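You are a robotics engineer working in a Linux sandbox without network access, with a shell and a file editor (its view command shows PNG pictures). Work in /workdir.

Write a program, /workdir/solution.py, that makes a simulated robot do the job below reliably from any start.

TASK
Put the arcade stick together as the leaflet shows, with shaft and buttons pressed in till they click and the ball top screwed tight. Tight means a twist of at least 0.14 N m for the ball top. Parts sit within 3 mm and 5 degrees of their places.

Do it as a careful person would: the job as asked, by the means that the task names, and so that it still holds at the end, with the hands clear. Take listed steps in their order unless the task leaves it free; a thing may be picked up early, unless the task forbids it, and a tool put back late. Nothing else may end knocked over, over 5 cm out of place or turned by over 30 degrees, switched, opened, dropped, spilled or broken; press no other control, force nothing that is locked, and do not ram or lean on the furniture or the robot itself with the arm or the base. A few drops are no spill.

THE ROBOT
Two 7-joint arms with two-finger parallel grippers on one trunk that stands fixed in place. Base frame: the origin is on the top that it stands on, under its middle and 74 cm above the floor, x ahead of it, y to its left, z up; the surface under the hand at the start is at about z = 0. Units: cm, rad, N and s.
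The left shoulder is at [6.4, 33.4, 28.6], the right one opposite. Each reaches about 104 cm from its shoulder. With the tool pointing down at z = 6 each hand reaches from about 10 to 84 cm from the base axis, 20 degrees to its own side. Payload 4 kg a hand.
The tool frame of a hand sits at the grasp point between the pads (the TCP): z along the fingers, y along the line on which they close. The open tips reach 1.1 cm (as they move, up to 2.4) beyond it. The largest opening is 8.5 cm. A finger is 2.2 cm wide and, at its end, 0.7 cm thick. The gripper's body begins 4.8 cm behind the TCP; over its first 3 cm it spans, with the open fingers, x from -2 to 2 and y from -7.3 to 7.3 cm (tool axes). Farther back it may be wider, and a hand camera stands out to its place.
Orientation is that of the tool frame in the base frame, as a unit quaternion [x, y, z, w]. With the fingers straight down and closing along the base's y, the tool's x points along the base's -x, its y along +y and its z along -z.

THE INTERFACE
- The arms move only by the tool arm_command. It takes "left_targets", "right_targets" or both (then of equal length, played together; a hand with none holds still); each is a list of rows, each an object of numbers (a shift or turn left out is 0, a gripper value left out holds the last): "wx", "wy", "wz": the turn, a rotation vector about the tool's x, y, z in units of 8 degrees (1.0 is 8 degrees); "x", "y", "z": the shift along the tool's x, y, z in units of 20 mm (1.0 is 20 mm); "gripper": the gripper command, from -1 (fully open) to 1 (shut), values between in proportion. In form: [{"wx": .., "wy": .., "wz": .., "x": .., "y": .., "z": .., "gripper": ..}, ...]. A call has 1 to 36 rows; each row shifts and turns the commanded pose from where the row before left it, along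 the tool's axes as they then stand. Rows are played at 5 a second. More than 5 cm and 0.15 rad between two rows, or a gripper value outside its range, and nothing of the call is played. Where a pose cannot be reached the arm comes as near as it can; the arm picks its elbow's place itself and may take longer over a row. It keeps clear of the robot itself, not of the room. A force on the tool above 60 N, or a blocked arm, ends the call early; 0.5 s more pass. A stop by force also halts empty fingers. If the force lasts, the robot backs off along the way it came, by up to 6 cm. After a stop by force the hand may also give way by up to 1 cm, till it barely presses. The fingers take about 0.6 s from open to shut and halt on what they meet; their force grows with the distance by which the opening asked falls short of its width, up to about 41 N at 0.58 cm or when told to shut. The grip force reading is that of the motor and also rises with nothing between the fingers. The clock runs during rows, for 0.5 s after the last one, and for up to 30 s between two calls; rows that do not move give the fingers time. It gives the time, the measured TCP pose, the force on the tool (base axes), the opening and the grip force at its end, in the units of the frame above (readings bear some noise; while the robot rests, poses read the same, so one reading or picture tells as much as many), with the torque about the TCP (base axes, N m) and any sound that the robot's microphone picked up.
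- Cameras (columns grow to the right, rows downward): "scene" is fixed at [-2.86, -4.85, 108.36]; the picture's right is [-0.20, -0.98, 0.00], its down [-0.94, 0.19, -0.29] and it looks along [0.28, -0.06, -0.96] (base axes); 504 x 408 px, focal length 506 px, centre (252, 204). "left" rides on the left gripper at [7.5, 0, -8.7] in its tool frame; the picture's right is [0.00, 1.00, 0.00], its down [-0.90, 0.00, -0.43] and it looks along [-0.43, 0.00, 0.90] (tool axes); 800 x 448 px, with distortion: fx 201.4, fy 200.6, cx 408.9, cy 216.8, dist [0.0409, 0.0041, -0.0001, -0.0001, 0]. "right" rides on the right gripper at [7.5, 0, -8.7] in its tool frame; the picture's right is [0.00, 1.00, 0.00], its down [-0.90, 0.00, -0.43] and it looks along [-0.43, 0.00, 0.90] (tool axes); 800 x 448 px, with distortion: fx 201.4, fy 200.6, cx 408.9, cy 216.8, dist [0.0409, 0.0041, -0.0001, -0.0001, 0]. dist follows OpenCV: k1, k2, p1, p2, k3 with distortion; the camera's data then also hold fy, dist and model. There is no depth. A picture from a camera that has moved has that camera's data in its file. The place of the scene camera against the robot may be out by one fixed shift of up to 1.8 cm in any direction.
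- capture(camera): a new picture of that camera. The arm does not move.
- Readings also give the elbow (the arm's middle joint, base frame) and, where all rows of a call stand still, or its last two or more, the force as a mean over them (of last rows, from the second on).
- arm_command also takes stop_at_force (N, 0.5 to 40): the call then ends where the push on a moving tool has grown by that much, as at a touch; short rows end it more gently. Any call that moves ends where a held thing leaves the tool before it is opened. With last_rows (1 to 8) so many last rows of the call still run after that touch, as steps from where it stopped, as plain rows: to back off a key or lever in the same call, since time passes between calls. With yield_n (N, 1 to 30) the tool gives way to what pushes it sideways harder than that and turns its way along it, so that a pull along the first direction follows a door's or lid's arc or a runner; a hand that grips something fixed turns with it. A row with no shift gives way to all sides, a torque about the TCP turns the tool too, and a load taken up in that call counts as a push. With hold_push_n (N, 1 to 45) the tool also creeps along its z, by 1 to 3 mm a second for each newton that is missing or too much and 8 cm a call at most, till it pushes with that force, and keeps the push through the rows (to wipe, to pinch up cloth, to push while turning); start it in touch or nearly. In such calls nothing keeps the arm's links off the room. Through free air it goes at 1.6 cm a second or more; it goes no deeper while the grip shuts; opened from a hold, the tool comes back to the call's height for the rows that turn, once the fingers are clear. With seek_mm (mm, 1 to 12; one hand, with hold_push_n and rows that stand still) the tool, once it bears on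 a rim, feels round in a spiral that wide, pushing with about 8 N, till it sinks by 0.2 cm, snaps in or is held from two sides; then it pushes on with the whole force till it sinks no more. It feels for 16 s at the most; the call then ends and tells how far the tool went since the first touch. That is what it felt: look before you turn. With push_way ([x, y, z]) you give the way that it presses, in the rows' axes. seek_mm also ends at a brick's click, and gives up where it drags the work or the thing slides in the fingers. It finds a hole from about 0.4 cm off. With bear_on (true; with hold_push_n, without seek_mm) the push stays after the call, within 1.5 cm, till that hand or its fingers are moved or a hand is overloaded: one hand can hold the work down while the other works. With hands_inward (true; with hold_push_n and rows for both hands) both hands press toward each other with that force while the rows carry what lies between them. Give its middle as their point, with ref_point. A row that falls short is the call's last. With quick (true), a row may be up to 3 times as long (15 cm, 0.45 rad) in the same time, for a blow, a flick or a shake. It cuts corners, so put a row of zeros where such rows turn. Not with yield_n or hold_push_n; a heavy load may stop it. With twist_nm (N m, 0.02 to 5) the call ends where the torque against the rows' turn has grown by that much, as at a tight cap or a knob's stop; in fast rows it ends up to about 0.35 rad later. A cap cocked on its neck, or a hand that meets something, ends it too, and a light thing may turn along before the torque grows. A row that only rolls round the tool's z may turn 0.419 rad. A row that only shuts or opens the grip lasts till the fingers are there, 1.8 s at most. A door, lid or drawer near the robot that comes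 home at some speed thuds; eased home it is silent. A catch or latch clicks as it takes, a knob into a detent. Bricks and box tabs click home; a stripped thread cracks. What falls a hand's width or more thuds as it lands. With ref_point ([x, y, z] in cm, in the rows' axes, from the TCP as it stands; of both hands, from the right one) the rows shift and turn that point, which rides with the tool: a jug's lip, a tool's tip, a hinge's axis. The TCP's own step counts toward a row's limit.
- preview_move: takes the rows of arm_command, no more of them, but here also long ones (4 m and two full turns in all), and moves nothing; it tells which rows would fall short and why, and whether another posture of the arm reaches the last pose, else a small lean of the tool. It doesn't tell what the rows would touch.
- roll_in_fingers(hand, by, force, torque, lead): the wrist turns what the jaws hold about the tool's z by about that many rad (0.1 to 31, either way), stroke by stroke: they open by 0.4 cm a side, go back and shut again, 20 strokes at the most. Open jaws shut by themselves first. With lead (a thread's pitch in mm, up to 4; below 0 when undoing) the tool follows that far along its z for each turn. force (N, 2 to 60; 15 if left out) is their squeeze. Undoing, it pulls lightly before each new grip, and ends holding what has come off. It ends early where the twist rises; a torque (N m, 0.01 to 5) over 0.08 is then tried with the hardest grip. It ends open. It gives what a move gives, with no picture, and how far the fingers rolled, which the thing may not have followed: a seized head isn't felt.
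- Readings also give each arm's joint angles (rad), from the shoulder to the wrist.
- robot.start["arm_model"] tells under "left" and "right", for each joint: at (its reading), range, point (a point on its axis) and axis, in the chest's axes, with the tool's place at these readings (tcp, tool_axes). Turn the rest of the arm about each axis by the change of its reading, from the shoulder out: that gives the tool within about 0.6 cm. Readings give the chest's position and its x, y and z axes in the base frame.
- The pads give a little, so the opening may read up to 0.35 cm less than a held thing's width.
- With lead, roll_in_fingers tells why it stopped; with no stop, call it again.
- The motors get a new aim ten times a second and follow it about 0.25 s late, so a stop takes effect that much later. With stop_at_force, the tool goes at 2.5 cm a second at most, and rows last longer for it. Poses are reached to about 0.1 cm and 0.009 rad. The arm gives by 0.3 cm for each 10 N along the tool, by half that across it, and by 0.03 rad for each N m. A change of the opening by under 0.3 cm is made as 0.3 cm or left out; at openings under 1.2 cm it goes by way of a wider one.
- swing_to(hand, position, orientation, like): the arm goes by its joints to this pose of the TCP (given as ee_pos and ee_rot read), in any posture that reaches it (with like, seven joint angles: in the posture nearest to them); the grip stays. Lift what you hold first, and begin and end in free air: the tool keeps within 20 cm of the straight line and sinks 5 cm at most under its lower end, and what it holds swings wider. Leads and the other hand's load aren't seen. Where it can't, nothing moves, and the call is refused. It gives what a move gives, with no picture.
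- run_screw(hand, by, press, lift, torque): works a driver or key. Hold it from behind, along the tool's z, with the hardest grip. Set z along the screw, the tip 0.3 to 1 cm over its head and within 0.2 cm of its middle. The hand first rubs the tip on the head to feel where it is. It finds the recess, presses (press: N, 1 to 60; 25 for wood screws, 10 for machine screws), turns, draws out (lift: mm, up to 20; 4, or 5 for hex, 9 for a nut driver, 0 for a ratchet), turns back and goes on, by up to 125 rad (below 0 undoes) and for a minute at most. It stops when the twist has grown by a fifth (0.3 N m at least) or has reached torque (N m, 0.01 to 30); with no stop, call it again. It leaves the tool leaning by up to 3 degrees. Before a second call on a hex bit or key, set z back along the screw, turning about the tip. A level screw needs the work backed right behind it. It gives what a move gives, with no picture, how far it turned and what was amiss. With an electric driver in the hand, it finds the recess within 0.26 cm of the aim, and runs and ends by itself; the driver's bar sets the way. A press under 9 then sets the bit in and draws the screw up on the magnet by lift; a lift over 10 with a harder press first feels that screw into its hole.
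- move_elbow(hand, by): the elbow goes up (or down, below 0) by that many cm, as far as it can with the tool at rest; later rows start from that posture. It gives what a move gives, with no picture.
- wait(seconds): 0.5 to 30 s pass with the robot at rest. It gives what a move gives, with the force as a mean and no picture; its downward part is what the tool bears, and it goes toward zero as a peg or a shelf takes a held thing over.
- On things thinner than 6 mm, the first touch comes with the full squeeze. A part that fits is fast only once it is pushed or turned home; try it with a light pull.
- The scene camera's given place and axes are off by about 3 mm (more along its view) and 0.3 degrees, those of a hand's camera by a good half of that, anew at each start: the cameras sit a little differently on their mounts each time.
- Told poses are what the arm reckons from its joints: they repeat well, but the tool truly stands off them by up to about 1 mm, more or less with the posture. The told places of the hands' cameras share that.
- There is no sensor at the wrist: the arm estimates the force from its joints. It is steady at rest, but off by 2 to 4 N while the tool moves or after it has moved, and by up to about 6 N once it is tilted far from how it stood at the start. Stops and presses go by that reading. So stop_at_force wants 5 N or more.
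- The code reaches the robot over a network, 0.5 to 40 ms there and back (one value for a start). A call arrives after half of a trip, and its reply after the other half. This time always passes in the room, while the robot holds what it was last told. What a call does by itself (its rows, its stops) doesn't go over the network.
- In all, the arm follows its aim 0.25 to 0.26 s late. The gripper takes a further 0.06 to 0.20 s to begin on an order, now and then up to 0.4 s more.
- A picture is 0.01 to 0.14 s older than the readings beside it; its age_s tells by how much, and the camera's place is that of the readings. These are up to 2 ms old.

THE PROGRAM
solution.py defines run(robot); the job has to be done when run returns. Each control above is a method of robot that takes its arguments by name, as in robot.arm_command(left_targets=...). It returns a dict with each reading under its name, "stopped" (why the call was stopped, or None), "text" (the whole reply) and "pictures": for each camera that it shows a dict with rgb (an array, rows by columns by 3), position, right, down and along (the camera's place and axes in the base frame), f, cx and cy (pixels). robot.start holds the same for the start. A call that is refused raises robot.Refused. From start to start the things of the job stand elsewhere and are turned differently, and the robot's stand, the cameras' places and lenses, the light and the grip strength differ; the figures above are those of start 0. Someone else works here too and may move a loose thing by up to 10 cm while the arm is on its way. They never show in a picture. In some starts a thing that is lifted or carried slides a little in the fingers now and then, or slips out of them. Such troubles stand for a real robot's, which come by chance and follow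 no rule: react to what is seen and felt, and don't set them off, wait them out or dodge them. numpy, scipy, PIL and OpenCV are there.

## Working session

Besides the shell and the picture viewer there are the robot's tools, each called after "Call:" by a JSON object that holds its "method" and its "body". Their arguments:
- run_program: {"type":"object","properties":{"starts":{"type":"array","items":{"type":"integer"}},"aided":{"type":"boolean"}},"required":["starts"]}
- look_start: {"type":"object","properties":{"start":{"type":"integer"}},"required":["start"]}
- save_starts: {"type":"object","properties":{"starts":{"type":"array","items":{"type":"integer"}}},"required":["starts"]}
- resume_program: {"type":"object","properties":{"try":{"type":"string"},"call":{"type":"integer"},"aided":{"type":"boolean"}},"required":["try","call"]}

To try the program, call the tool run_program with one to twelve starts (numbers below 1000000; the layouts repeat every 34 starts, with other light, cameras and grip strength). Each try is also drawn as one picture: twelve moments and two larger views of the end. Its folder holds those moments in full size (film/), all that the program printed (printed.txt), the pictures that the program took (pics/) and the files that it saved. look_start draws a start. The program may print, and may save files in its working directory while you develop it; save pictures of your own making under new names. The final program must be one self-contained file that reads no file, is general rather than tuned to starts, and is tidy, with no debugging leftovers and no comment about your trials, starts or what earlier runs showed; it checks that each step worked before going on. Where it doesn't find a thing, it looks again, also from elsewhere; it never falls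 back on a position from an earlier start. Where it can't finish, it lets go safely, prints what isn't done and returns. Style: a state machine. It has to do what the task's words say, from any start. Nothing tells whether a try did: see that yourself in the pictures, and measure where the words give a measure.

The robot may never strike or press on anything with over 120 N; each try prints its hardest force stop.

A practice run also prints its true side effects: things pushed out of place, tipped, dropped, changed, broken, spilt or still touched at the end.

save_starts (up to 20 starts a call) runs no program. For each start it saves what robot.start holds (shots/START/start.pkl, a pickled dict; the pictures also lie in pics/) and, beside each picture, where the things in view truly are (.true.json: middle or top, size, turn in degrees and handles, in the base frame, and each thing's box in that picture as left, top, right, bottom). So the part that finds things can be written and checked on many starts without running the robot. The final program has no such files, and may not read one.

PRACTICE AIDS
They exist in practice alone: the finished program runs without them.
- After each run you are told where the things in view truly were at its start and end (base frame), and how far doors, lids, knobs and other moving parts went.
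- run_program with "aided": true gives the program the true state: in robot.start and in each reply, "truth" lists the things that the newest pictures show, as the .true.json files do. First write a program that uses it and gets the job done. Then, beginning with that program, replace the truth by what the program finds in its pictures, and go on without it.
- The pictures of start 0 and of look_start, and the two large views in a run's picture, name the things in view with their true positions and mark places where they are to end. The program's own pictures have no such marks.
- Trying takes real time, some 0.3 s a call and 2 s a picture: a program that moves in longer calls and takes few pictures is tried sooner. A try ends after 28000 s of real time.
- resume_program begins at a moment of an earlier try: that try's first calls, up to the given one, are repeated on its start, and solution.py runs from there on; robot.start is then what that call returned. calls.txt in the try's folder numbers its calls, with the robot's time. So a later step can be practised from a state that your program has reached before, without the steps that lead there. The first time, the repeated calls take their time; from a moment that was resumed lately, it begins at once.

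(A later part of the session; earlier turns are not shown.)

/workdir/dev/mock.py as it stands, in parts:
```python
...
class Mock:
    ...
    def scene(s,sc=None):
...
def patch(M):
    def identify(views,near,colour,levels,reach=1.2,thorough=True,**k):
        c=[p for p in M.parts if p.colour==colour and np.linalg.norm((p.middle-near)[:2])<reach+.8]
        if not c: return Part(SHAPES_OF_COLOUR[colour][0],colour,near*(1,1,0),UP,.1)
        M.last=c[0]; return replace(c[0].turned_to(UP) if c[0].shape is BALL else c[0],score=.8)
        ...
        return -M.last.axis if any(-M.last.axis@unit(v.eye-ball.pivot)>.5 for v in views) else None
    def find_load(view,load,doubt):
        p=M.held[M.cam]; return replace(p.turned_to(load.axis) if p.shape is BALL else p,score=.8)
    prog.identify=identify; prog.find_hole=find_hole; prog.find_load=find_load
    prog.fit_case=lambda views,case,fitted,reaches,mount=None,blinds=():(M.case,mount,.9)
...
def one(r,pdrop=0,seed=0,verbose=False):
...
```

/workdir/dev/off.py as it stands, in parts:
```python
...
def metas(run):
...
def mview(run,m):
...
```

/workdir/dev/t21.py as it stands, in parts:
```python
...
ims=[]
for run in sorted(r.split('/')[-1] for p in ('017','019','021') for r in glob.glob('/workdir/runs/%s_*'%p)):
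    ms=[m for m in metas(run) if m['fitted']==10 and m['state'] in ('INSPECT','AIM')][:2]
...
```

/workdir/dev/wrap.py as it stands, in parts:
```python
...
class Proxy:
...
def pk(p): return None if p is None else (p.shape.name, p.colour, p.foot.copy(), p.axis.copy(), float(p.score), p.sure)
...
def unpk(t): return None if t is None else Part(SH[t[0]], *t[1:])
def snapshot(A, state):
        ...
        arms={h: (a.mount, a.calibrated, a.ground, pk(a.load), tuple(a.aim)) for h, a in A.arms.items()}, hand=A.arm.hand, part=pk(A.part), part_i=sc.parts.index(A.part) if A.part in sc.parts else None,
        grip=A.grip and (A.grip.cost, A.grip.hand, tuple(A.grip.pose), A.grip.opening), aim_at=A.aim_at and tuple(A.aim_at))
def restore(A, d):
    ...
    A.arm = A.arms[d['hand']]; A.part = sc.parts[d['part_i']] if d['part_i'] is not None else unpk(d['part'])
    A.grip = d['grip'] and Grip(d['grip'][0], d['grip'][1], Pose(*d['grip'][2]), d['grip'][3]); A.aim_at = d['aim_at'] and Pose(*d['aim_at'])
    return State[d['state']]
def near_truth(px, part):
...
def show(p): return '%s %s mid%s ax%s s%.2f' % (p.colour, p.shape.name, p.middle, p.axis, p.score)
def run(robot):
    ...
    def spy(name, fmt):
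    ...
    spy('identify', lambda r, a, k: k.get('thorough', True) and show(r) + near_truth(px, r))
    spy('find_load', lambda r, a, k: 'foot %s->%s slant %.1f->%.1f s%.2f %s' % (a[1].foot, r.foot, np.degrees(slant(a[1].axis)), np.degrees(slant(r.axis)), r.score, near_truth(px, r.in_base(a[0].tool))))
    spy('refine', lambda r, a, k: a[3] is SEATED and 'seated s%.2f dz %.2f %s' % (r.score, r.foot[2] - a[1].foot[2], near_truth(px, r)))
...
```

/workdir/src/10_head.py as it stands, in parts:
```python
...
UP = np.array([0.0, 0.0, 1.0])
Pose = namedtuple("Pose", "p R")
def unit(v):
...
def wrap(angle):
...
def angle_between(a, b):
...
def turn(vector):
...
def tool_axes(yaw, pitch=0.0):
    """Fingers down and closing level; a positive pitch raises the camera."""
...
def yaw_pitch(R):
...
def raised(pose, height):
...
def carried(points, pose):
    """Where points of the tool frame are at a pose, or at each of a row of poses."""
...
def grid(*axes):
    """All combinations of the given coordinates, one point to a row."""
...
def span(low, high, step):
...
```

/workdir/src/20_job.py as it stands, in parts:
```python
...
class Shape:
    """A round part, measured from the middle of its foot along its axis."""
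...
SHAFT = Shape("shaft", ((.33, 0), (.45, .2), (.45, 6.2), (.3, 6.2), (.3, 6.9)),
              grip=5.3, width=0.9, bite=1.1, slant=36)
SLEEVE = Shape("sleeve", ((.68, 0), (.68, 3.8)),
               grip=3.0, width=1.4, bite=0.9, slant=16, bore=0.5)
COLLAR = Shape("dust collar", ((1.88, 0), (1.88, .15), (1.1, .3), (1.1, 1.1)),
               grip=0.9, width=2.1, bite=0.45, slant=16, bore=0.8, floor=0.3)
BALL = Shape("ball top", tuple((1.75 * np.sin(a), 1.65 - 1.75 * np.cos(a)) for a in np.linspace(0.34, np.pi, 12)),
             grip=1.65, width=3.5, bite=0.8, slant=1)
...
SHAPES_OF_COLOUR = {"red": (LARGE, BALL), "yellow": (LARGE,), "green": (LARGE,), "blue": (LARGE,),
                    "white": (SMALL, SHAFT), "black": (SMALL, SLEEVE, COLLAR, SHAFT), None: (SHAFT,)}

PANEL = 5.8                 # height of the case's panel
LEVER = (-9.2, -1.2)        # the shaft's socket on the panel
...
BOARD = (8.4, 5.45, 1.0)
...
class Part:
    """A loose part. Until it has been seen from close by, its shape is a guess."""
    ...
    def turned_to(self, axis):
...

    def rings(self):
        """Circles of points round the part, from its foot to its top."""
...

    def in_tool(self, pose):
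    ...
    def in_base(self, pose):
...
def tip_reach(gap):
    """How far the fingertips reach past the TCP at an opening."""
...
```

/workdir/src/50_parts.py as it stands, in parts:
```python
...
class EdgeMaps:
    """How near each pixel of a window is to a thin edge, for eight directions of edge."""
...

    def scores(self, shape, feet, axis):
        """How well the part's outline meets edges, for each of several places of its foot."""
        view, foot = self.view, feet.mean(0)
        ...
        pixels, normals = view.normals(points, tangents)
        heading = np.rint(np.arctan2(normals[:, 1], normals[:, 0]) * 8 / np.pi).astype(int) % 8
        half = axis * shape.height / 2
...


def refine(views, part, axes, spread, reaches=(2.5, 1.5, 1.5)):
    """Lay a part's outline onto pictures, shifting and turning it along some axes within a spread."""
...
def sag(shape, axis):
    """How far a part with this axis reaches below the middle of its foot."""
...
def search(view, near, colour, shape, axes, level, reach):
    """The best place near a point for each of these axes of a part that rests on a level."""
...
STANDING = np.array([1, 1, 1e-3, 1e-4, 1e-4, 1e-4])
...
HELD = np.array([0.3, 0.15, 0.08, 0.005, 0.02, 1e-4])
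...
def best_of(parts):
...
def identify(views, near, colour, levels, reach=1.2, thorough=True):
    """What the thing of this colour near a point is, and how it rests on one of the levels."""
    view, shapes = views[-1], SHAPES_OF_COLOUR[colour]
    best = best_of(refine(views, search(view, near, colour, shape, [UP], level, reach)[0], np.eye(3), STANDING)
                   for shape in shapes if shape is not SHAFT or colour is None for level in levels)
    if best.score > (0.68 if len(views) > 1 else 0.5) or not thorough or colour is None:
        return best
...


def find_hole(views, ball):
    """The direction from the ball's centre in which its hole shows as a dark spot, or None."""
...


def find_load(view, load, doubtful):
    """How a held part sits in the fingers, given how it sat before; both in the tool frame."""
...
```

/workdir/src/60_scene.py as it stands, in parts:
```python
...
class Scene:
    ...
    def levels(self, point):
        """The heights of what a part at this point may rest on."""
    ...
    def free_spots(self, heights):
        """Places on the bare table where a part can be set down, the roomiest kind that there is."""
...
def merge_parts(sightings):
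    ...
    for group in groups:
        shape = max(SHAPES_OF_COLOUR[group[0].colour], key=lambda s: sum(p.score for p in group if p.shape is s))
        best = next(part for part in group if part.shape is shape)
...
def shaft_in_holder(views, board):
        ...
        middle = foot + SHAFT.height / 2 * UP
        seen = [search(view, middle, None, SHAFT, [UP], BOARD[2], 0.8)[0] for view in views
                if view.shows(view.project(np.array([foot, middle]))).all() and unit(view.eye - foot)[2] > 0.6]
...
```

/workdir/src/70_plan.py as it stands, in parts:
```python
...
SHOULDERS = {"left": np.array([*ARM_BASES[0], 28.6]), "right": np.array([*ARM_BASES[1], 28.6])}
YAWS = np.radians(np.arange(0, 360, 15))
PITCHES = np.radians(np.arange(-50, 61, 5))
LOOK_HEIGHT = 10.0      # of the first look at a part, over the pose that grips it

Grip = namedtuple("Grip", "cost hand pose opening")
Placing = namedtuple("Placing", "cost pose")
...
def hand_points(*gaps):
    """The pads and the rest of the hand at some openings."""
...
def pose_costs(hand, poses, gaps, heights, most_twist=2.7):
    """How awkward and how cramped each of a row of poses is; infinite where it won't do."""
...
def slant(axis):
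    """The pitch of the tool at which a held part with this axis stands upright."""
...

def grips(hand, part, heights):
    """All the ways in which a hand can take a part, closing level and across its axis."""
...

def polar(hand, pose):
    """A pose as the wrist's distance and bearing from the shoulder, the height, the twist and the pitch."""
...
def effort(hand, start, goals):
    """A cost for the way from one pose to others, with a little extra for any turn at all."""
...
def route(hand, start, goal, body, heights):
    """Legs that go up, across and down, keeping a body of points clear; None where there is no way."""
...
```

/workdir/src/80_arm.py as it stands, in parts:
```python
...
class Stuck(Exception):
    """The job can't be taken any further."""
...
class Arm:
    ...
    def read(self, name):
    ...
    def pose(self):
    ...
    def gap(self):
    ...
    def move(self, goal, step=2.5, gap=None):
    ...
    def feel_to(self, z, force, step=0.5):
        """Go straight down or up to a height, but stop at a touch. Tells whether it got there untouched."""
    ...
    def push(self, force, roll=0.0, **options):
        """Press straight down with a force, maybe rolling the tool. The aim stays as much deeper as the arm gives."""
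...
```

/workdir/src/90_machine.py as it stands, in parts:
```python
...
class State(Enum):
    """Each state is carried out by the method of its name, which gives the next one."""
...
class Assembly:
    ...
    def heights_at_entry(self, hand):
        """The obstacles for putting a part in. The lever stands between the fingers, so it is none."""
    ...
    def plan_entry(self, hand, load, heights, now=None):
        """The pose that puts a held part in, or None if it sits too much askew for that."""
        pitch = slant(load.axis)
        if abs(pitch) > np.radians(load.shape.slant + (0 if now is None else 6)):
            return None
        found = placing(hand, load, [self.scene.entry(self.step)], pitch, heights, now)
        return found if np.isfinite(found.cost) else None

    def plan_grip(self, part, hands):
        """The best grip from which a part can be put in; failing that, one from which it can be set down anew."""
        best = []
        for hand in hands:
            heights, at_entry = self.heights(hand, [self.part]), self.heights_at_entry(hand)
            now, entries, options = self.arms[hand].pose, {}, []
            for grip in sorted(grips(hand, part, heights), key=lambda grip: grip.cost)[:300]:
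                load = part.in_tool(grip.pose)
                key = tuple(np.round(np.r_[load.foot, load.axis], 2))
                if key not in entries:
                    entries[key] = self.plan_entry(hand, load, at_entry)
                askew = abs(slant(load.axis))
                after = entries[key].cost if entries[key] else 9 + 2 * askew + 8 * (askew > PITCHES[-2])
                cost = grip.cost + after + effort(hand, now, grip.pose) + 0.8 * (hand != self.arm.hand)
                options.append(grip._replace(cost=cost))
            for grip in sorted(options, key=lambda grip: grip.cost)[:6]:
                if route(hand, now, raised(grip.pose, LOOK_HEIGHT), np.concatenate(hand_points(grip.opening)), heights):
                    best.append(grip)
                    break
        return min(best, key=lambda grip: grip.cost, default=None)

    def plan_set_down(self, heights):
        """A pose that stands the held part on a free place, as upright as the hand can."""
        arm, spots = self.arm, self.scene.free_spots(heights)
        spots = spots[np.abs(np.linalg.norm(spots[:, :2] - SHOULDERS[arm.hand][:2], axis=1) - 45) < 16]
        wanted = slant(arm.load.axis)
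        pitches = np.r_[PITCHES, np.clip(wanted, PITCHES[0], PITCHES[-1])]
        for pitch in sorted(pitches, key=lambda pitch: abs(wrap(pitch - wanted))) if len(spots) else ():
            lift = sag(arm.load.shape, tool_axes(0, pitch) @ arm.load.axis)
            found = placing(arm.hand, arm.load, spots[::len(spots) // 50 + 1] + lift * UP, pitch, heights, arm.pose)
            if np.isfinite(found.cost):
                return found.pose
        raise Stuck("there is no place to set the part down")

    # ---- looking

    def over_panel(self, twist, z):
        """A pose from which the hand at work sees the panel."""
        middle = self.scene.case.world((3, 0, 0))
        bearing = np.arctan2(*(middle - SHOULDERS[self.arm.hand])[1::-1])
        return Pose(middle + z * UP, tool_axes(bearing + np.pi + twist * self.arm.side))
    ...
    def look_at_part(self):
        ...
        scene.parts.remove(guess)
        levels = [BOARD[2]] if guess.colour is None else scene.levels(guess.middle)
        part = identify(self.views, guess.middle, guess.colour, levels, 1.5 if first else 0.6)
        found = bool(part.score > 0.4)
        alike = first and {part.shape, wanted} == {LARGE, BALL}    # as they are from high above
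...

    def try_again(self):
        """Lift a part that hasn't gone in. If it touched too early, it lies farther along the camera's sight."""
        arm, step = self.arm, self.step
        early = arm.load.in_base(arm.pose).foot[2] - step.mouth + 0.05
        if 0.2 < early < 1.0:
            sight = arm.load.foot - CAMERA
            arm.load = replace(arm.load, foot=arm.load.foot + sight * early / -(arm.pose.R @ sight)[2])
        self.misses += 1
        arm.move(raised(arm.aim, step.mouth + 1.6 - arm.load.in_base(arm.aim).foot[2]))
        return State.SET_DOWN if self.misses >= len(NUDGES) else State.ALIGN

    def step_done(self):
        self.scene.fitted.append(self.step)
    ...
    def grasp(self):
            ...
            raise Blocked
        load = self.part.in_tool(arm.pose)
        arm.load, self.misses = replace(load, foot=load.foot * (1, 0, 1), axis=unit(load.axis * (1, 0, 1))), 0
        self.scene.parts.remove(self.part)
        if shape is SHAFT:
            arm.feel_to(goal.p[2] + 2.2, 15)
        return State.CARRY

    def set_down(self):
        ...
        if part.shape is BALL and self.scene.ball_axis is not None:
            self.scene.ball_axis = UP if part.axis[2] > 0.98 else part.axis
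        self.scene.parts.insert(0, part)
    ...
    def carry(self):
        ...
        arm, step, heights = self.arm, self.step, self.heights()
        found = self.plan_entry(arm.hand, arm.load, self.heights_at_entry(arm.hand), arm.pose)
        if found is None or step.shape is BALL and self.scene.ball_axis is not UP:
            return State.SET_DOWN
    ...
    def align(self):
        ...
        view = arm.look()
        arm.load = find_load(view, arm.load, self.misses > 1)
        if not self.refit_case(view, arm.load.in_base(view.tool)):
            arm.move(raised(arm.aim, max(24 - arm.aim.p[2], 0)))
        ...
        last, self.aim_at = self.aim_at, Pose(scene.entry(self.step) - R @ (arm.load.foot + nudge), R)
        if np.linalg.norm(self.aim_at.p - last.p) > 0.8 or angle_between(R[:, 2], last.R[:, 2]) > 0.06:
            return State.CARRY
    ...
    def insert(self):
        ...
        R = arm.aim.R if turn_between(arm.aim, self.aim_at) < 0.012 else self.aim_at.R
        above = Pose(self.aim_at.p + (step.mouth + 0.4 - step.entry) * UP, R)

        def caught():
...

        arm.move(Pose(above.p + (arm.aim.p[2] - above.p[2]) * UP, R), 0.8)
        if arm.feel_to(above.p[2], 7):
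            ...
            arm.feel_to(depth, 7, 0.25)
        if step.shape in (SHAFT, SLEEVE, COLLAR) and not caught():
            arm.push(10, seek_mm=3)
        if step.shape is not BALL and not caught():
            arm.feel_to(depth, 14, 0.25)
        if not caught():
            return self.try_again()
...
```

```bash
cd /workdir; python - <<'E'
def sub(f,a,b,n=1):
    s=open(f).read(); assert s.count(a)>=1,(f,a); open(f,'w').write(s.replace(a,b) if n==0 else s.replace(a,b,n))
H,J,V,F,PA,S,PL,AR,M=['src/'+n for n in '10_head.py 20_job.py 30_view.py 40_fixed.py 50_parts.py 60_scene.py 70_plan.py 80_arm.py 90_machine.py'.split()]
sub(J,'''SLEEVE = Shape(''','''IN_HOLDER = replace(SHAFT, profile=((.98, 0), (.98, 1.55), (.47, 1.55), *SHAFT.profile[2:]))
SLEEVE = Shape(''')
sub(J,', None: (SHAFT,)}','}')
sub(J,'''    def rings(self):''','''    def lowered(self, by):
        return replace(self, foot=self.foot - by * self.axis)

    def rings(self):''')
sub(PA,'''    view, shapes = views[-1], SHAPES_OF_COLOUR[colour]
''','''    view, shapes = views[-1], SHAPES_OF_COLOUR[colour]
''')
sub(PA,'if shape is not SHAFT or colour is None for','if shape is not SHAFT for')
sub(PA,' or not thorough or colour is None:',' or not thorough:')
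sub(PA,'''def find_hole(''','''def find_shaft(views, near, reach):
    """Place the shaft together with its holder, which shows better, and then score the shaft alone."""
    both = refine(views, search(views[-1], near, None, IN_HOLDER, [UP], BOARD[2], reach)[0], np.eye(3), STANDING)
    return refine(views, replace(both, shape=SHAFT), np.eye(3), STANDING / 100, (1.5,))


def find_hole(''')
s=open(PA).read()
s=s[:s.index('def find_load')]+'''def hanging(load, gap):
    """A held part, slid as far as it must have for the fingers to have shut to this gap."""
    tips = (tip_reach(gap) * UP - load.foot) @ load.axis
    too_wide = [z for r, z in load.shape.profile if 2 * r > gap + 0.27]
    return load.lowered(max(max(too_wide) + 0.1 - tips, 0)) if too_wide and load.axis[2] < -0.8 else load


def find_load(view, load, slides, doubtful):
    """How a held part sits in the fingers, given how it sat before and how far it may have slid since."""
    tool, shape = view.tool, load.shape
    before, spread = load.in_base(tool), HELD * (1, 1, 0.02 if shape is BALL else 1, 1, 1, 1)
    kept = refine([view], before, tool.R, spread, (5, 3, 2, 1.5))
    if kept.score > 0.42 and not doubtful:
        return kept.in_tool(tool)
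    maps = EdgeMaps(view, before.middle, shape.height / 2 + 3)
    shifts = grid(span(-1.0, 1.0, 0.06), [0], slides) @ tool.R.T
    finds = []
    for angle in span(-0.3, 0.3, 0.15 / shape.grip) if shape is not BALL else [0]:
        part = load.turned_to(turn((0, angle, 0)) @ load.axis).in_base(tool)
        scores = maps.scores(shape, part.foot + shifts, part.axis, ends=True)
        scores -= 0.06 * np.linalg.norm(shifts, axis=1) + 0.3 * abs(angle)
        finds.append(replace(part, foot=part.foot + shifts[np.argmax(scores)], score=scores.max()))
    return refine([view], best_of(finds), tool.R, spread, (1.5, 1.5)).in_tool(tool)


'''
open(PA,'w').write(s)
sub(PA,'''    def scores(self, shape, feet, axis):
        """How well the part's outline meets edges, for each of several places of its foot."""''','''    def scores(self, shape, feet, axis, ends=False):
        """How well the part's outline, or mainly its two ends, meets edges for each of several places of its foot."""''')
sub(PA,'''        heading = np.rint(''','''        if ends:
            weights = np.sqrt(weights) * (0.1 + normals[:, 1] ** 2)
        heading = np.rint(''')
sub(S,'search(view, middle, None, SHAFT, [UP], BOARD[2], 0.8)[0] for','search(view, middle, None, IN_HOLDER, [UP], BOARD[2], 0.8)[0] for')
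sub(S,'SHAPES_OF_COLOUR[group[0].colour]','SHAPES_OF_COLOUR[group[0].colour]')
# planning
s=open(PL).read()
a,b=s.index('def grips('),s.index('def polar(')
s=s[:a]+'''def askew(axis):
    """How far from upright a held part with this axis stays when the hand tilts as far as it can."""
    return angle_between(tool_axes(0, np.clip(slant(axis), PITCHES[0], PITCHES[-1])) @ axis, UP)


def grips(hand, part, heights):
    """All the ways in which a hand can take a part, closing level and across its axis."""
    shape, lean = part.shape, angle_between(part.axis, UP)
    heading, level = np.arctan2(part.axis[1], part.axis[0]), min(lean, np.pi - lean) < 0.05
    turns = [grid(YAWS, PITCHES)] * bool(level or shape is BALL)
    turns += [grid([heading], np.r_[PITCHES, lean]), grid([heading + np.pi], np.r_[PITCHES, -lean])] * (not level)
    yaws, pitches = np.concatenate(turns).T
    R, tip, found = tool_axes(yaws, pitches), tip_reach(shape.width), []
    for aside, bite, extra in ((0, shape.bite, 0), (0, 0.3, 1.0), (0.75, 0.3, 1.5), (0.88, 0.17, 3.5)):
        touch = np.c_[-aside * np.sign(pitches), 0 * pitches, tip - bite + 0 * pitches]
        poses = Pose(part.pivot - np.einsum("nij,nj->ni", R, touch), R)
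        tips = (carried(hand_points(shape.width)[0], poses) - part.foot) @ part.axis
        unfit = (tips.min(1) < shape.floor) | (np.abs(pitches) < 0.15 * aside) | (np.abs(pitches) > 1.1)
        for slack, tight in ((2.2, 0), (1.2, 1.2), (0.7, 3)):
            costs = pose_costs(hand, poses, (shape.width, shape.width + slack), heights)
            costs += np.where(unfit, np.inf, extra + tight + 3 * np.abs(pitches) + (np.abs(pitches) > 0.05))
            found += [Grip(costs[k], hand, Pose(poses.p[k], R[k]), shape.width + slack, part)
                      for k in np.flatnonzero(np.isfinite(costs))]
            unfit = unfit | (costs < 6 + 3 * np.abs(pitches) if slack < 2 else costs < 2.5 + 3 * np.abs(pitches))
    return found


def release_gap(shape):
    return shape.width + 0.9


def placing(hand, load, feet, pitch, heights, now=None, most_twist=2.7, next_pitch=None):
    """The best pose of this pitch that brings the foot of a held part to one of some places.

    With a next pitch, it prefers places where the part can be taken anew at that one.
    """
    yaws = np.tile(YAWS if now is None else np.r_[YAWS, yaw_pitch(now.R)[0]], len(feet))
    R, gaps = tool_axes(yaws, pitch), (load.shape.width, release_gap(load.shape))
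    poses = Pose(np.repeat(feet, len(yaws) // len(feet), 0) - R @ load.foot, R)
    costs = pose_costs(hand, poses, gaps, heights, most_twist)
    if now is not None:
        costs += effort(hand, now, poses)
    if next_pitch is not None and np.isfinite(costs).any():
        next_R = tool_axes(yaws, next_pitch)
        next_poses = Pose(poses.p + (R - next_R) @ load.pivot + UP, next_R)
        costs += np.minimum(pose_costs(hand, next_poses, gaps, heights), 5)
    best = np.argmin(costs)
    return Placing(costs[best], Pose(poses.p[best], R[best]))


'''+s[b:]
open(PL,'w').write(s)
sub(PL,"            unfit = unfit | (costs < 6 + 3 * np.abs(pitches) if slack < 2 else costs < 2.5 + 3 * np.abs(pitches))\n","")
sub(PL,'"cost hand pose opening"','"cost hand pose opening part"')
# machine
sub(M,'''        if abs(pitch) > np.radians(load.shape.slant + (0 if now is None else 6)):
            return None
        found = placing(hand, load, [self.scene.entry(self.step)], pitch, heights, now)
''','''        if angle_between(load.axis, -UP) > np.radians(load.shape.slant + (0 if now is None else 6)):
            return None
        found = placing(hand, load, [self.scene.entry(self.step)], pitch, heights, now, 1.5 if load.shape is BALL else 2.7)
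''')
s=open(M).read()
a,b=s.index('    def plan_grip('),s.index('    # ---- looking')
s=s[:a]+'''    def plan_grip(self, part, hands):
        """The best grip from which a part can be put in; failing that, one from which it can be set down anew."""
        ways = [part]
        if part.shape is SLEEVE and part.axis[2] < 0.5:     # both its ends are alike
            ways.append(replace(part, foot=part.lowered(-SLEEVE.height).foot, axis=-part.axis))
        best = []
        for hand in hands:
            heights, at_entry = self.heights(hand, [self.part]), self.heights_at_entry(hand)
            now, entries, options = self.arms[hand].pose, {}, []
            for grip in (grip for way in ways for grip in grips(hand, way, heights)):
                load = grip.part.in_tool(grip.pose)
                key = tuple(np.round(np.r_[load.foot, load.axis], 2))
                if key not in entries:
                    entry = self.plan_entry(hand, load, at_entry)
                    left = askew(load.axis)
                    entries[key] = entry.cost if entry else 9 + 2 * abs(slant(load.axis)) + 9 * left + 6 * (left > 0.1)
                options.append(grip._replace(cost=grip.cost + entries[key] + 0.8 * (hand != self.arm.hand)))
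            options = [grip._replace(cost=grip.cost + effort(hand, now, grip.pose))
                       for grip in sorted(options, key=lambda grip: grip.cost)[:150]]
            for grip in sorted(options, key=lambda grip: grip.cost)[:6]:
                if route(hand, now, raised(grip.pose, LOOK_HEIGHT), np.concatenate(hand_points(grip.opening)), heights):
                    best.append(grip)
                    break
        return min(best, key=lambda grip: grip.cost, default=None)

    def plan_set_down(self, heights):
        """A pose that stands the held part on a free place, as upright as the hand can."""
        arm, spots = self.arm, self.scene.free_spots(heights)
        spots = spots[np.abs(np.linalg.norm(spots[:, :2] - SHOULDERS[arm.hand][:2], axis=1) - 38) < 18]
        spots, wanted = spots[::len(spots) // 50 + 1], slant(arm.load.axis)
        pitches = np.r_[PITCHES, np.clip(wanted, PITCHES[0], PITCHES[-1])]
        for pitch in sorted(pitches, key=lambda pitch: abs(wrap(pitch - wanted))) if len(spots) else ():
            axis = tool_axes(0, pitch) @ arm.load.axis
            found = placing(arm.hand, arm.load, spots + sag(arm.load.shape, axis) * UP, pitch, heights, arm.pose,
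                            next_pitch=0 if axis[2] > 0.95 else -0.7 * np.sign(pitch))
            if np.isfinite(found.cost):
                return found.pose
        raise Stuck("there is no place to set the part down")

'''+s[b:]
open(M,'w').write(s)
sub(M,'''        levels = [BOARD[2]] if guess.colour is None else scene.levels(guess.middle)
        part = identify(self.views, guess.middle, guess.colour, levels, 1.5 if first else 0.6)
''','''        near, reach = guess.middle, 1.5 if first else 0.6
        part = (identify(self.views, near, guess.colour, scene.levels(near), reach) if guess.colour
                else find_shaft(self.views, near, reach))
''')
s=open(M).read()
a,b=s.index('    def try_again('),s.index('    def step_done(')
s=s[:a]+'''    def try_again(self):
        """Lift a part that hasn't gone in. If it touched the panel too early, it hangs that much lower."""
        arm, step = self.arm, self.step
        early = arm.load.in_base(arm.pose).foot[2] - step.mouth
        if step.mouth == PANEL and early > 0.1:
            arm.load = arm.load.lowered(early)
        self.misses += 1
        arm.move(raised(arm.aim, 1.6 + max(-early, 0)))
        return State.SET_DOWN if self.misses > 3 and step.shape is not SHAFT else State.ALIGN

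'''+s[b:]
open(M,'w').write(s)
sub(M,'''        load = self.part.in_tool(arm.pose)
        arm.load, self.misses = replace(load, foot=load.foot * (1, 0, 1), axis=unit(load.axis * (1, 0, 1))), 0
        self.scene.parts.remove(self.part)
        if shape is SHAFT:
            arm.feel_to(goal.p[2] + 2.2, 15)
        return State.CARRY
''','''        load = self.grip.part.in_tool(arm.pose)
        if shape is not BALL:
            load = load.turned_to(unit(load.axis * (1, 0, 1)))
        arm.load, self.misses = replace(load, foot=load.foot - load.pivot * (0, 1, 0)), 0
        self.scene.parts.remove(self.part)
        if self.part.colour is None:    # it stands in its holder
            arm.feel_to(goal.p[2] + 2.2, 15)
            if arm.gap < shape.width - 0.2:
                self.let_go()
                self.scene.parts.append(self.part)
                return State.CHOOSE
        return State.CARRY
''')
sub(M,'UP if part.axis[2] > 0.98 else part.axis','UP if part.axis[2] > 0.85 else part.axis    # it rolls onto its flat')
sub(M,'''        found = self.plan_entry(arm.hand, arm.load, self.heights_at_entry(arm.hand), arm.pose)
''','''        arm.load = hanging(arm.load, arm.gap)
        found = self.plan_entry(arm.hand, arm.load, self.heights_at_entry(arm.hand), arm.pose)
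''')
sub(M,'''        arm.load = find_load(view, arm.load, self.misses > 1)
''','''        felt = self.misses and self.step.mouth == PANEL
        arm.load = find_load(view, hanging(arm.load, arm.gap), [0] if felt else span(0, 1, 0.1), self.misses > 0)
''')
sub(M,'''if np.linalg.norm(self.aim_at.p - last.p) > 0.8 or''','''if np.linalg.norm((self.aim_at.p - last.p)[:2]) > 1.2 or''')
sub(M,'''        above = Pose(self.aim_at.p + (step.mouth + 0.4 - step.entry) * UP, R)
''','''        above = Pose(self.aim_at.p + (step.mouth + 0.4 - step.entry) * UP, R)
''')
sub(M,"arm.move(Pose(above.p + (arm.aim.p[2] - above.p[2]) * UP, R), 0.8)","arm.move(Pose(above.p + max(arm.aim.p[2] - above.p[2], 0.3) * UP, R), 0.8)")
sub(M,'''        if step.shape in (SHAFT, SLEEVE, COLLAR) and not caught():
            arm.push(10, seek_mm=3)
        if step.shape is not BALL and not caught():
            arm.feel_to(depth, 14, 0.25)
''','''        if step.shape is not BALL and arm.pose.p[2] < above.p[2] - 0.15:
            if step.place == LEVER and not caught():
                arm.push(10, seek_mm=4)
            if not caught():
                arm.feel_to(depth, 14, 0.25)
''')
W='dev/wrap.py'; K='dev/mock.py'
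sub(W,"A.grip.opening), aim_at","A.grip.opening, pk(A.grip.part)), aim_at")
sub(W,"d['grip'][3]);","d['grip'][3], unpk(d['grip'][4]));")
sub(W,"    spy('find_load'","    spy('find_shaft', lambda r, a, k: show(r) + near_truth(px, r))\n    spy('find_load'")
sub(K,"def find_load(view,load,doubt):","def find_load(view,load,*a):")
sub(K,"prog.identify=identify;","prog.identify=identify; prog.find_shaft=lambda views,near,reach:identify(views,near,None,[],reach);")
sub(K,"Part(SHAPES_OF_COLOUR[colour][0],colour","Part(SHAPES_OF_COLOUR.get(colour,[SHAFT])[0],colour")
E
cd dev; cat > t18.py <<'E'
from off import *
import collections
res=collections.defaultdict(list)
SL=[(0,0,0),(.3,0,0),(-.7,0,0),(0,0,5),(0,0,-5),(0,0,-12),(0,.5,0)]
for run in sorted(r.split('/')[-1] for p in ('017','019','021') for r in glob.glob('/workdir/runs/%s_*'%p)):
    seen=set()
    for m in metas(run):
        if m['state']=='ALIGN' and m['fitted'] not in seen and m['fitted'] in (0,1,4,10,11,12,13):
            seen.add(m['fitted']); v=mview(run,m); load=unpk(m['load'])
            if m['fitted']==10:
                t=[t for t in m['truth'] if 'lever' in t['name']][0]; tr=Part(SHAFT,None,np.array(t['centre'])-3.45*UP,UP).in_tool(v.tool)
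                q=find_load(v,replace(load,foot=np.r_[load.foot[:2],tr.foot[2]]),[0],True); print(run[-7:],'%.2f/%.2f/%.2f'%(load.foot[0],tr.foot[0],q.foot[0]),end='; ')
                if abs(tr.foot[0]-load.foot[0])>.25: continue
            true=refine([v],load.in_base(v.tool),v.tool.R,HELD*(1,1,.02,1,.1,1),(5,3,2,1.5)).in_tool(v.tool)
            for k,(dx,dz,a) in enumerate(SL):
                p=replace(load,foot=load.foot-(dx,0,dz)); p=p.turned_to(turn((0,-np.radians(a),0))@p.axis)
                q=find_load(v,p,span(0,1,.1) if dz else [0],True); res[load.shape.name[:6]+str(m['fitted']),k].append((*np.abs(q.foot-true.foot)[[0,2]],np.degrees(angle_between(q.axis,true.axis))*(load.shape is not BALL)))
print()
for n in dict.fromkeys(k[0] for k in res):
    print(n.ljust(9),' | '.join('%.2f %.2f %2.0f'%tuple((np.max if k==0 else lambda a,axis:np.percentile(a,75,axis=axis))(res[n,k],axis=0)) for k in range(len(SL))))
E
time python t18.py
```

```text
_start0 0.04/-0.08/-0.12; _start1 -0.03/-0.03/1.01; start11 0.12/0.02/-0.04; start13 0.03/0.40/0.95; _start2 -0.06/-0.19/1.20; _start3 0.00/0.87/0.72; _start5 -0.07/-0.18/1.06; _start6 -0.01/-0.19/1.00; _start8 0.07/0.32/1.08; _start9 0.06/-0.07/1.25; start10 -0.01/-0.13/1.04; start13 -0.04/-0.13/-0.26; start17 -0.00/0.22/0.17; _start2 -0.01/-0.21/-0.19; start23 0.01/-0.10/0.49; _start3 -0.03/0.79/0.66; 
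small 0   0.14 0.07  6 | 0.05 0.05  2 | 0.05 0.05  2 | 0.08 0.05  5 | 0.06 0.05  3 | 0.14 0.03  5 | 0.11 0.15  2
small 1   0.22 0.11  6 | 0.05 0.03  2 | 0.08 0.03  3 | 0.05 0.04  1 | 0.06 0.02  3 | 0.06 0.04  3 | 0.11 0.11  2
large 4   0.20 0.06  2 | 0.11 0.05  2 | 0.08 0.05  2 | 0.10 0.05  3 | 0.14 0.05  7 | 0.18 0.05 10 | 0.14 0.23  2
shaft10   1.84 0.21 17 | 1.12 0.07  9 | 1.26 0.07 11 | 1.18 0.08 10 | 1.24 0.08 10 | 1.37 0.10 11 | 1.25 0.36  8
sleeve11  0.04 0.02  2 | 0.02 0.01  0 | 0.03 0.04  2 | 0.02 0.02  1 | 0.03 0.02  1 | 0.02 0.02  0 | 0.10 0.18  1
dust c12  0.04 0.06  1 | 0.03 0.05  1 | 0.03 0.05  1 | 0.02 0.04  4 | 0.02 0.02  3 | 0.07 0.07  4 | 0.17 0.27  0
ball t13  0.00 0.00  0 | 0.00 0.00  0 | 0.00 0.00  0 | 0.15 0.01  0 | 0.14 0.01  0 | 0.34 0.04  0 | 0.11 0.12  0
real	0m39.011s
user	0m37.863s
sys	0m0.317s
```

```bash
cd /workdir; wc -l src/*.py dev/*.py; ls runs | tail -40; cat dev/wrap.py
```

```text
   103 src/10_head.py
   160 src/20_job.py
    95 src/30_view.py
   177 src/40_fixed.py
   283 src/50_parts.py
   211 src/60_scene.py
   176 src/70_plan.py
   171 src/80_arm.py
   517 src/90_machine.py
    62 dev/calib.py
    16 dev/cam.py
    19 dev/crop.py
    26 dev/exp1.py
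    34 dev/kin.py
    45 dev/lib0.py
    61 dev/lib1.py
   111 dev/mock.py
    14 dev/mont.py
    55 dev/off.py
  1893 dev/prog.py
    40 dev/rectcase.py
    25 dev/rectleaf.py
    13 dev/side.py
    12 dev/slides.py
    10 dev/t1.py
    23 dev/t10.py
    10 dev/t11.py
     9 dev/t12.py
    16 dev/t13.py
     4 dev/t14.py
     8 dev/t15.py
    15 dev/t16.py
     6 dev/t17.py
    20 dev/t18.py
    17 dev/t19.py
    15 dev/t2.py
     9 dev/t20.py
    14 dev/t21.py
    31 dev/t3.py
    19 dev/t4.py
    18 dev/t5.py
    32 dev/t6.py
     7 dev/t7.py
    10 dev/t8.py
    45 dev/t9.py
     3 dev/truthlib.py
    89 dev/wrap.py
  4749 total
014_start23
014_start24
014_start31
014_start4
014_start7
015_start0
016_start0
017_start0
017_start1
018_start10
018_start11
018_start13
018_start17
018_start2
018_start3
018_start4
018_start5
018_start6
018_start7
018_start8
018_start9
019_start10
019_start11
019_start13
019_start17
019_start2
019_start3
019_start4
019_start5
019_start6
019_start7
019_start8
019_start9
020_start0
021_start10
021_start13
021_start17
021_start2
021_start23
021_start3
# ---- development wrapper
import pickle, time, traceback, base64, io
np.set_printoptions(precision=2, suppress=True, linewidth=200)
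RESUME = None
STOP_AFTER = 99
SKIP_TO = 10
class Proxy:
    def __init__(s, robot):
        s.r = robot; s.start = robot.start; s.Refused = robot.Refused; s.n = 0; s.log = open('log.txt', 'w', buffering=1)
        s.truth = robot.start.get('truth'); s.metas = []; s.A = None; s.state = ''; s.clock = robot.start.get('clock', 0)
    def say(s, *a): print(*a, file=s.log)
    def __getattr__(s, name):
        def f(**k):
            try: r = getattr(s.r, name)(**k)
            except s.Refused as e: s.say('  REFUSED', name, e); raise
            s.n += 1
            if name == 'preview_move':
                if 'every row' not in r['text']: s.say('  %d preview n%d' % (s.n, len(list(k.values())[0])), r['text'][:200])
                return r
            if r.get('truth') is not None and name == 'capture': s.truth = r['truth']
            if name == 'capture':
                arm = s.A.arms[k['camera']]; p = r['pictures'][k['camera']]
                s.metas.append(dict(n=s.n, state=s.state, hand=arm.hand, tool=tuple(arm.pose), gap=arm.gap, mount=arm.mount.copy(), truth=r.get('truth'),
                    cam={a: b for a, b in p.items() if a != 'rgb'}, load=pk(arm.load), part=pk(s.A.part), fitted=len(s.A.scene.fitted), case=s.A.scene.case and tuple(s.A.scene.case), ground=arm.ground,
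                    board=s.A.scene.board and tuple(s.A.scene.board)))
                s.say('  %d capture %s' % (s.n, arm.hand)); return r
            s.clock = r.get('clock', s.clock)
            hs = [h for h in ('left', 'right') if h + '_targets' in k or k.get('hand') == h] or [s.A.arm.hand]
            ex = [x for x in r['text'].split('\n') if x and not x.startswith(('left_', 'right_', 'chest', 'clock', 'left joints', 'right joints', 'truth'))]
            o = {a: b for a, b in k.items() if not a.endswith('targets') and a not in ('hand', 'position', 'orientation', 'like', 'push_way')}
            for h in hs:
                R = Rotation.from_quat(r[h + '_ee_rot']).as_matrix(); y, p = np.degrees(yaw_pitch(R))
                s.say('  %d %.1f %s %s n%d p%s y%.1f/%.1f/%.1f F%s g%.2f q%s' % (s.n, s.clock, name[:4], h[0], len(k.get(h + '_targets', ())), np.array(r[h + '_ee_pos']), y, p, np.degrees(R[2, 1]),
                      np.round(r[h + '_contact_force']).astype(int), r[h + '_finger_gap'], np.round(r[h + '_joint angles'], 1)), o or '', ' | '.join(ex)[:330])
            return r
        return f
def pk(p): return None if p is None else (p.shape.name, p.colour, p.foot.copy(), p.axis.copy(), float(p.score), p.sure)
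SH = {s.name: s for s in (LARGE, SMALL, SHAFT, SLEEVE, COLLAR, BALL)}
def unpk(t): return None if t is None else Part(SH[t[0]], *t[1:])
def snapshot(A, state):
    sc = A.scene
    return dict(state=state.name, case=sc.case and tuple(sc.case), leaflet=sc.leaflet and tuple(sc.leaflet), board=sc.board and tuple(sc.board), table=sc.table, parts=[pk(p) for p in sc.parts], fitted=len(sc.fitted),
        arms={h: (a.mount, a.calibrated, a.ground, pk(a.load), tuple(a.aim)) for h, a in A.arms.items()}, hand=A.arm.hand, part=pk(A.part), part_i=sc.parts.index(A.part) if A.part in sc.parts else None,
        grip=A.grip and (A.grip.cost, A.grip.hand, tuple(A.grip.pose), A.grip.opening, pk(A.grip.part)), aim_at=A.aim_at and tuple(A.aim_at))
def restore(A, d):
    sc = A.scene
    sc.case, sc.leaflet, sc.board = (d[k] and Frame(*d[k]) for k in ('case', 'leaflet', 'board')); sc.table = d['table']; sc.parts = [unpk(p) for p in d['parts']]; sc.fitted = list(STEPS[:d['fitted']])
    for h, (m, c, g, l, aim) in d['arms'].items(): a = A.arms[h]; a.mount, a.calibrated, a.ground, a.load, a.aim = m, c, g, unpk(l), Pose(*aim)
    A.arm = A.arms[d['hand']]; A.part = sc.parts[d['part_i']] if d['part_i'] is not None else unpk(d['part'])
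    A.grip = d['grip'] and Grip(d['grip'][0], d['grip'][1], Pose(*d['grip'][2]), d['grip'][3], unpk(d['grip'][4])); A.aim_at = d['aim_at'] and Pose(*d['aim_at'])
    return State[d['state']]
def near_truth(px, part):
    T = [t for t in px.truth or () if part.shape.name.split()[-1] in t['name'] or np.linalg.norm(np.subtract(t['centre'], part.middle)) < 1.5]
    if not T: return ''
    t = min(T, key=lambda t: np.linalg.norm(np.subtract(t['centre'], part.middle)))
    return '~ %s err%s tilt %s' % (t['name'], part.middle - t['centre'], t['tilt'])
def show(p): return '%s %s mid%s ax%s s%.2f' % (p.colour, p.shape.name, p.middle, p.axis, p.score)
def run(robot):
    px = Proxy(robot); A = px.A = Assembly(px); state = State.START; snaps = {}; t0 = time.time(); trail = []
    if RESUME: d = pickle.loads(base64.b64decode(RESUME)); state = restore(A, d); px.n = d['n']
    G = globals()
    def spy(name, fmt):
        f = G[name]
        def g(*a, **k):
            t = time.process_time(); r = f(*a, **k); m = fmt(r, a, k)
            if m: px.say('    %s: %s (%.2fs)' % (name, m, time.process_time() - t))
            return r
        G[name] = g
    def case_err(c):
        T = [t for t in px.truth or () if 'case' in t['name']]
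        return '%s %.2f' % (np.array(c[:2]), np.degrees(c[2])) + (' true %s %s' % (T[0]['centre'][:2], T[0]['yaw']) if T else '')
    spy('identify', lambda r, a, k: k.get('thorough', True) and show(r) + near_truth(px, r))
    spy('find_shaft', lambda r, a, k: show(r) + near_truth(px, r))
    spy('find_load', lambda r, a, k: 'foot %s->%s slant %.1f->%.1f s%.2f %s' % (a[1].foot, r.foot, np.degrees(slant(a[1].axis)), np.degrees(slant(r.axis)), r.score, near_truth(px, r.in_base(a[0].tool))))
    spy('refine', lambda r, a, k: a[3] is SEATED and 'seated s%.2f dz %.2f %s' % (r.score, r.foot[2] - a[1].foot[2], near_truth(px, r)))
    spy('fit_case', lambda r, a, k: '%s met %.2f %s' % (case_err(r[0]), r[2], '' if r[1] is None else np.r_[r[1][:3], np.degrees(r[1][3:])]))
    try:
        while state is not State.DONE and len(A.scene.fitted) < STOP_AFTER:
            px.state = state.name; snaps[px.n] = dict(snapshot(A, state), n=px.n); k = len(A.scene.fitted)
            px.say('%s step %d call %d t=%.0f' % (state.name, k, px.n, px.clock))
            if state.name in ('RECOVER', 'SET_DOWN', 'GIVE_UP', 'SURVEY', 'SEEK') or A.visits[state] >= 1 + A.visits[State.SET_DOWN]: trail.append('%d%s' % (k, state.name[:3].lower()))
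            old = state; state = A.enter(state)
            if old is State.SURVEY and len(A.scene.fitted) < SKIP_TO: A.scene.fitted = list(STEPS[:SKIP_TO])
            if old is State.SURVEY: px.say('    parts:', '; '.join('%s %s %s %.1f' % (p.colour, p.shape.name, p.middle[:2].round(), p.score) for p in A.scene.parts))
            if old.name in ('CHOOSE', 'INSPECT', 'AIM') and A.grip: px.say('    grip %s cost %.1f p%s yp%s open %.1f' % (A.grip.hand, A.grip.cost, A.grip.pose.p, np.degrees(yaw_pitch(A.grip.pose.R)).round(), A.grip.opening))
            if old is State.ALIGN: px.say('    aim', A.aim_at.p)
    except Exception: tb = traceback.format_exc(); px.say(tb); print(tb[-200:])
    print('fitted', len(A.scene.fitted), 'sim %.0f real %.0f' % (px.clock, time.time() - t0), ' '.join(trail)[:300])
    pickle.dump((px.metas, snaps), open('meta.pkl', 'wb'))
```

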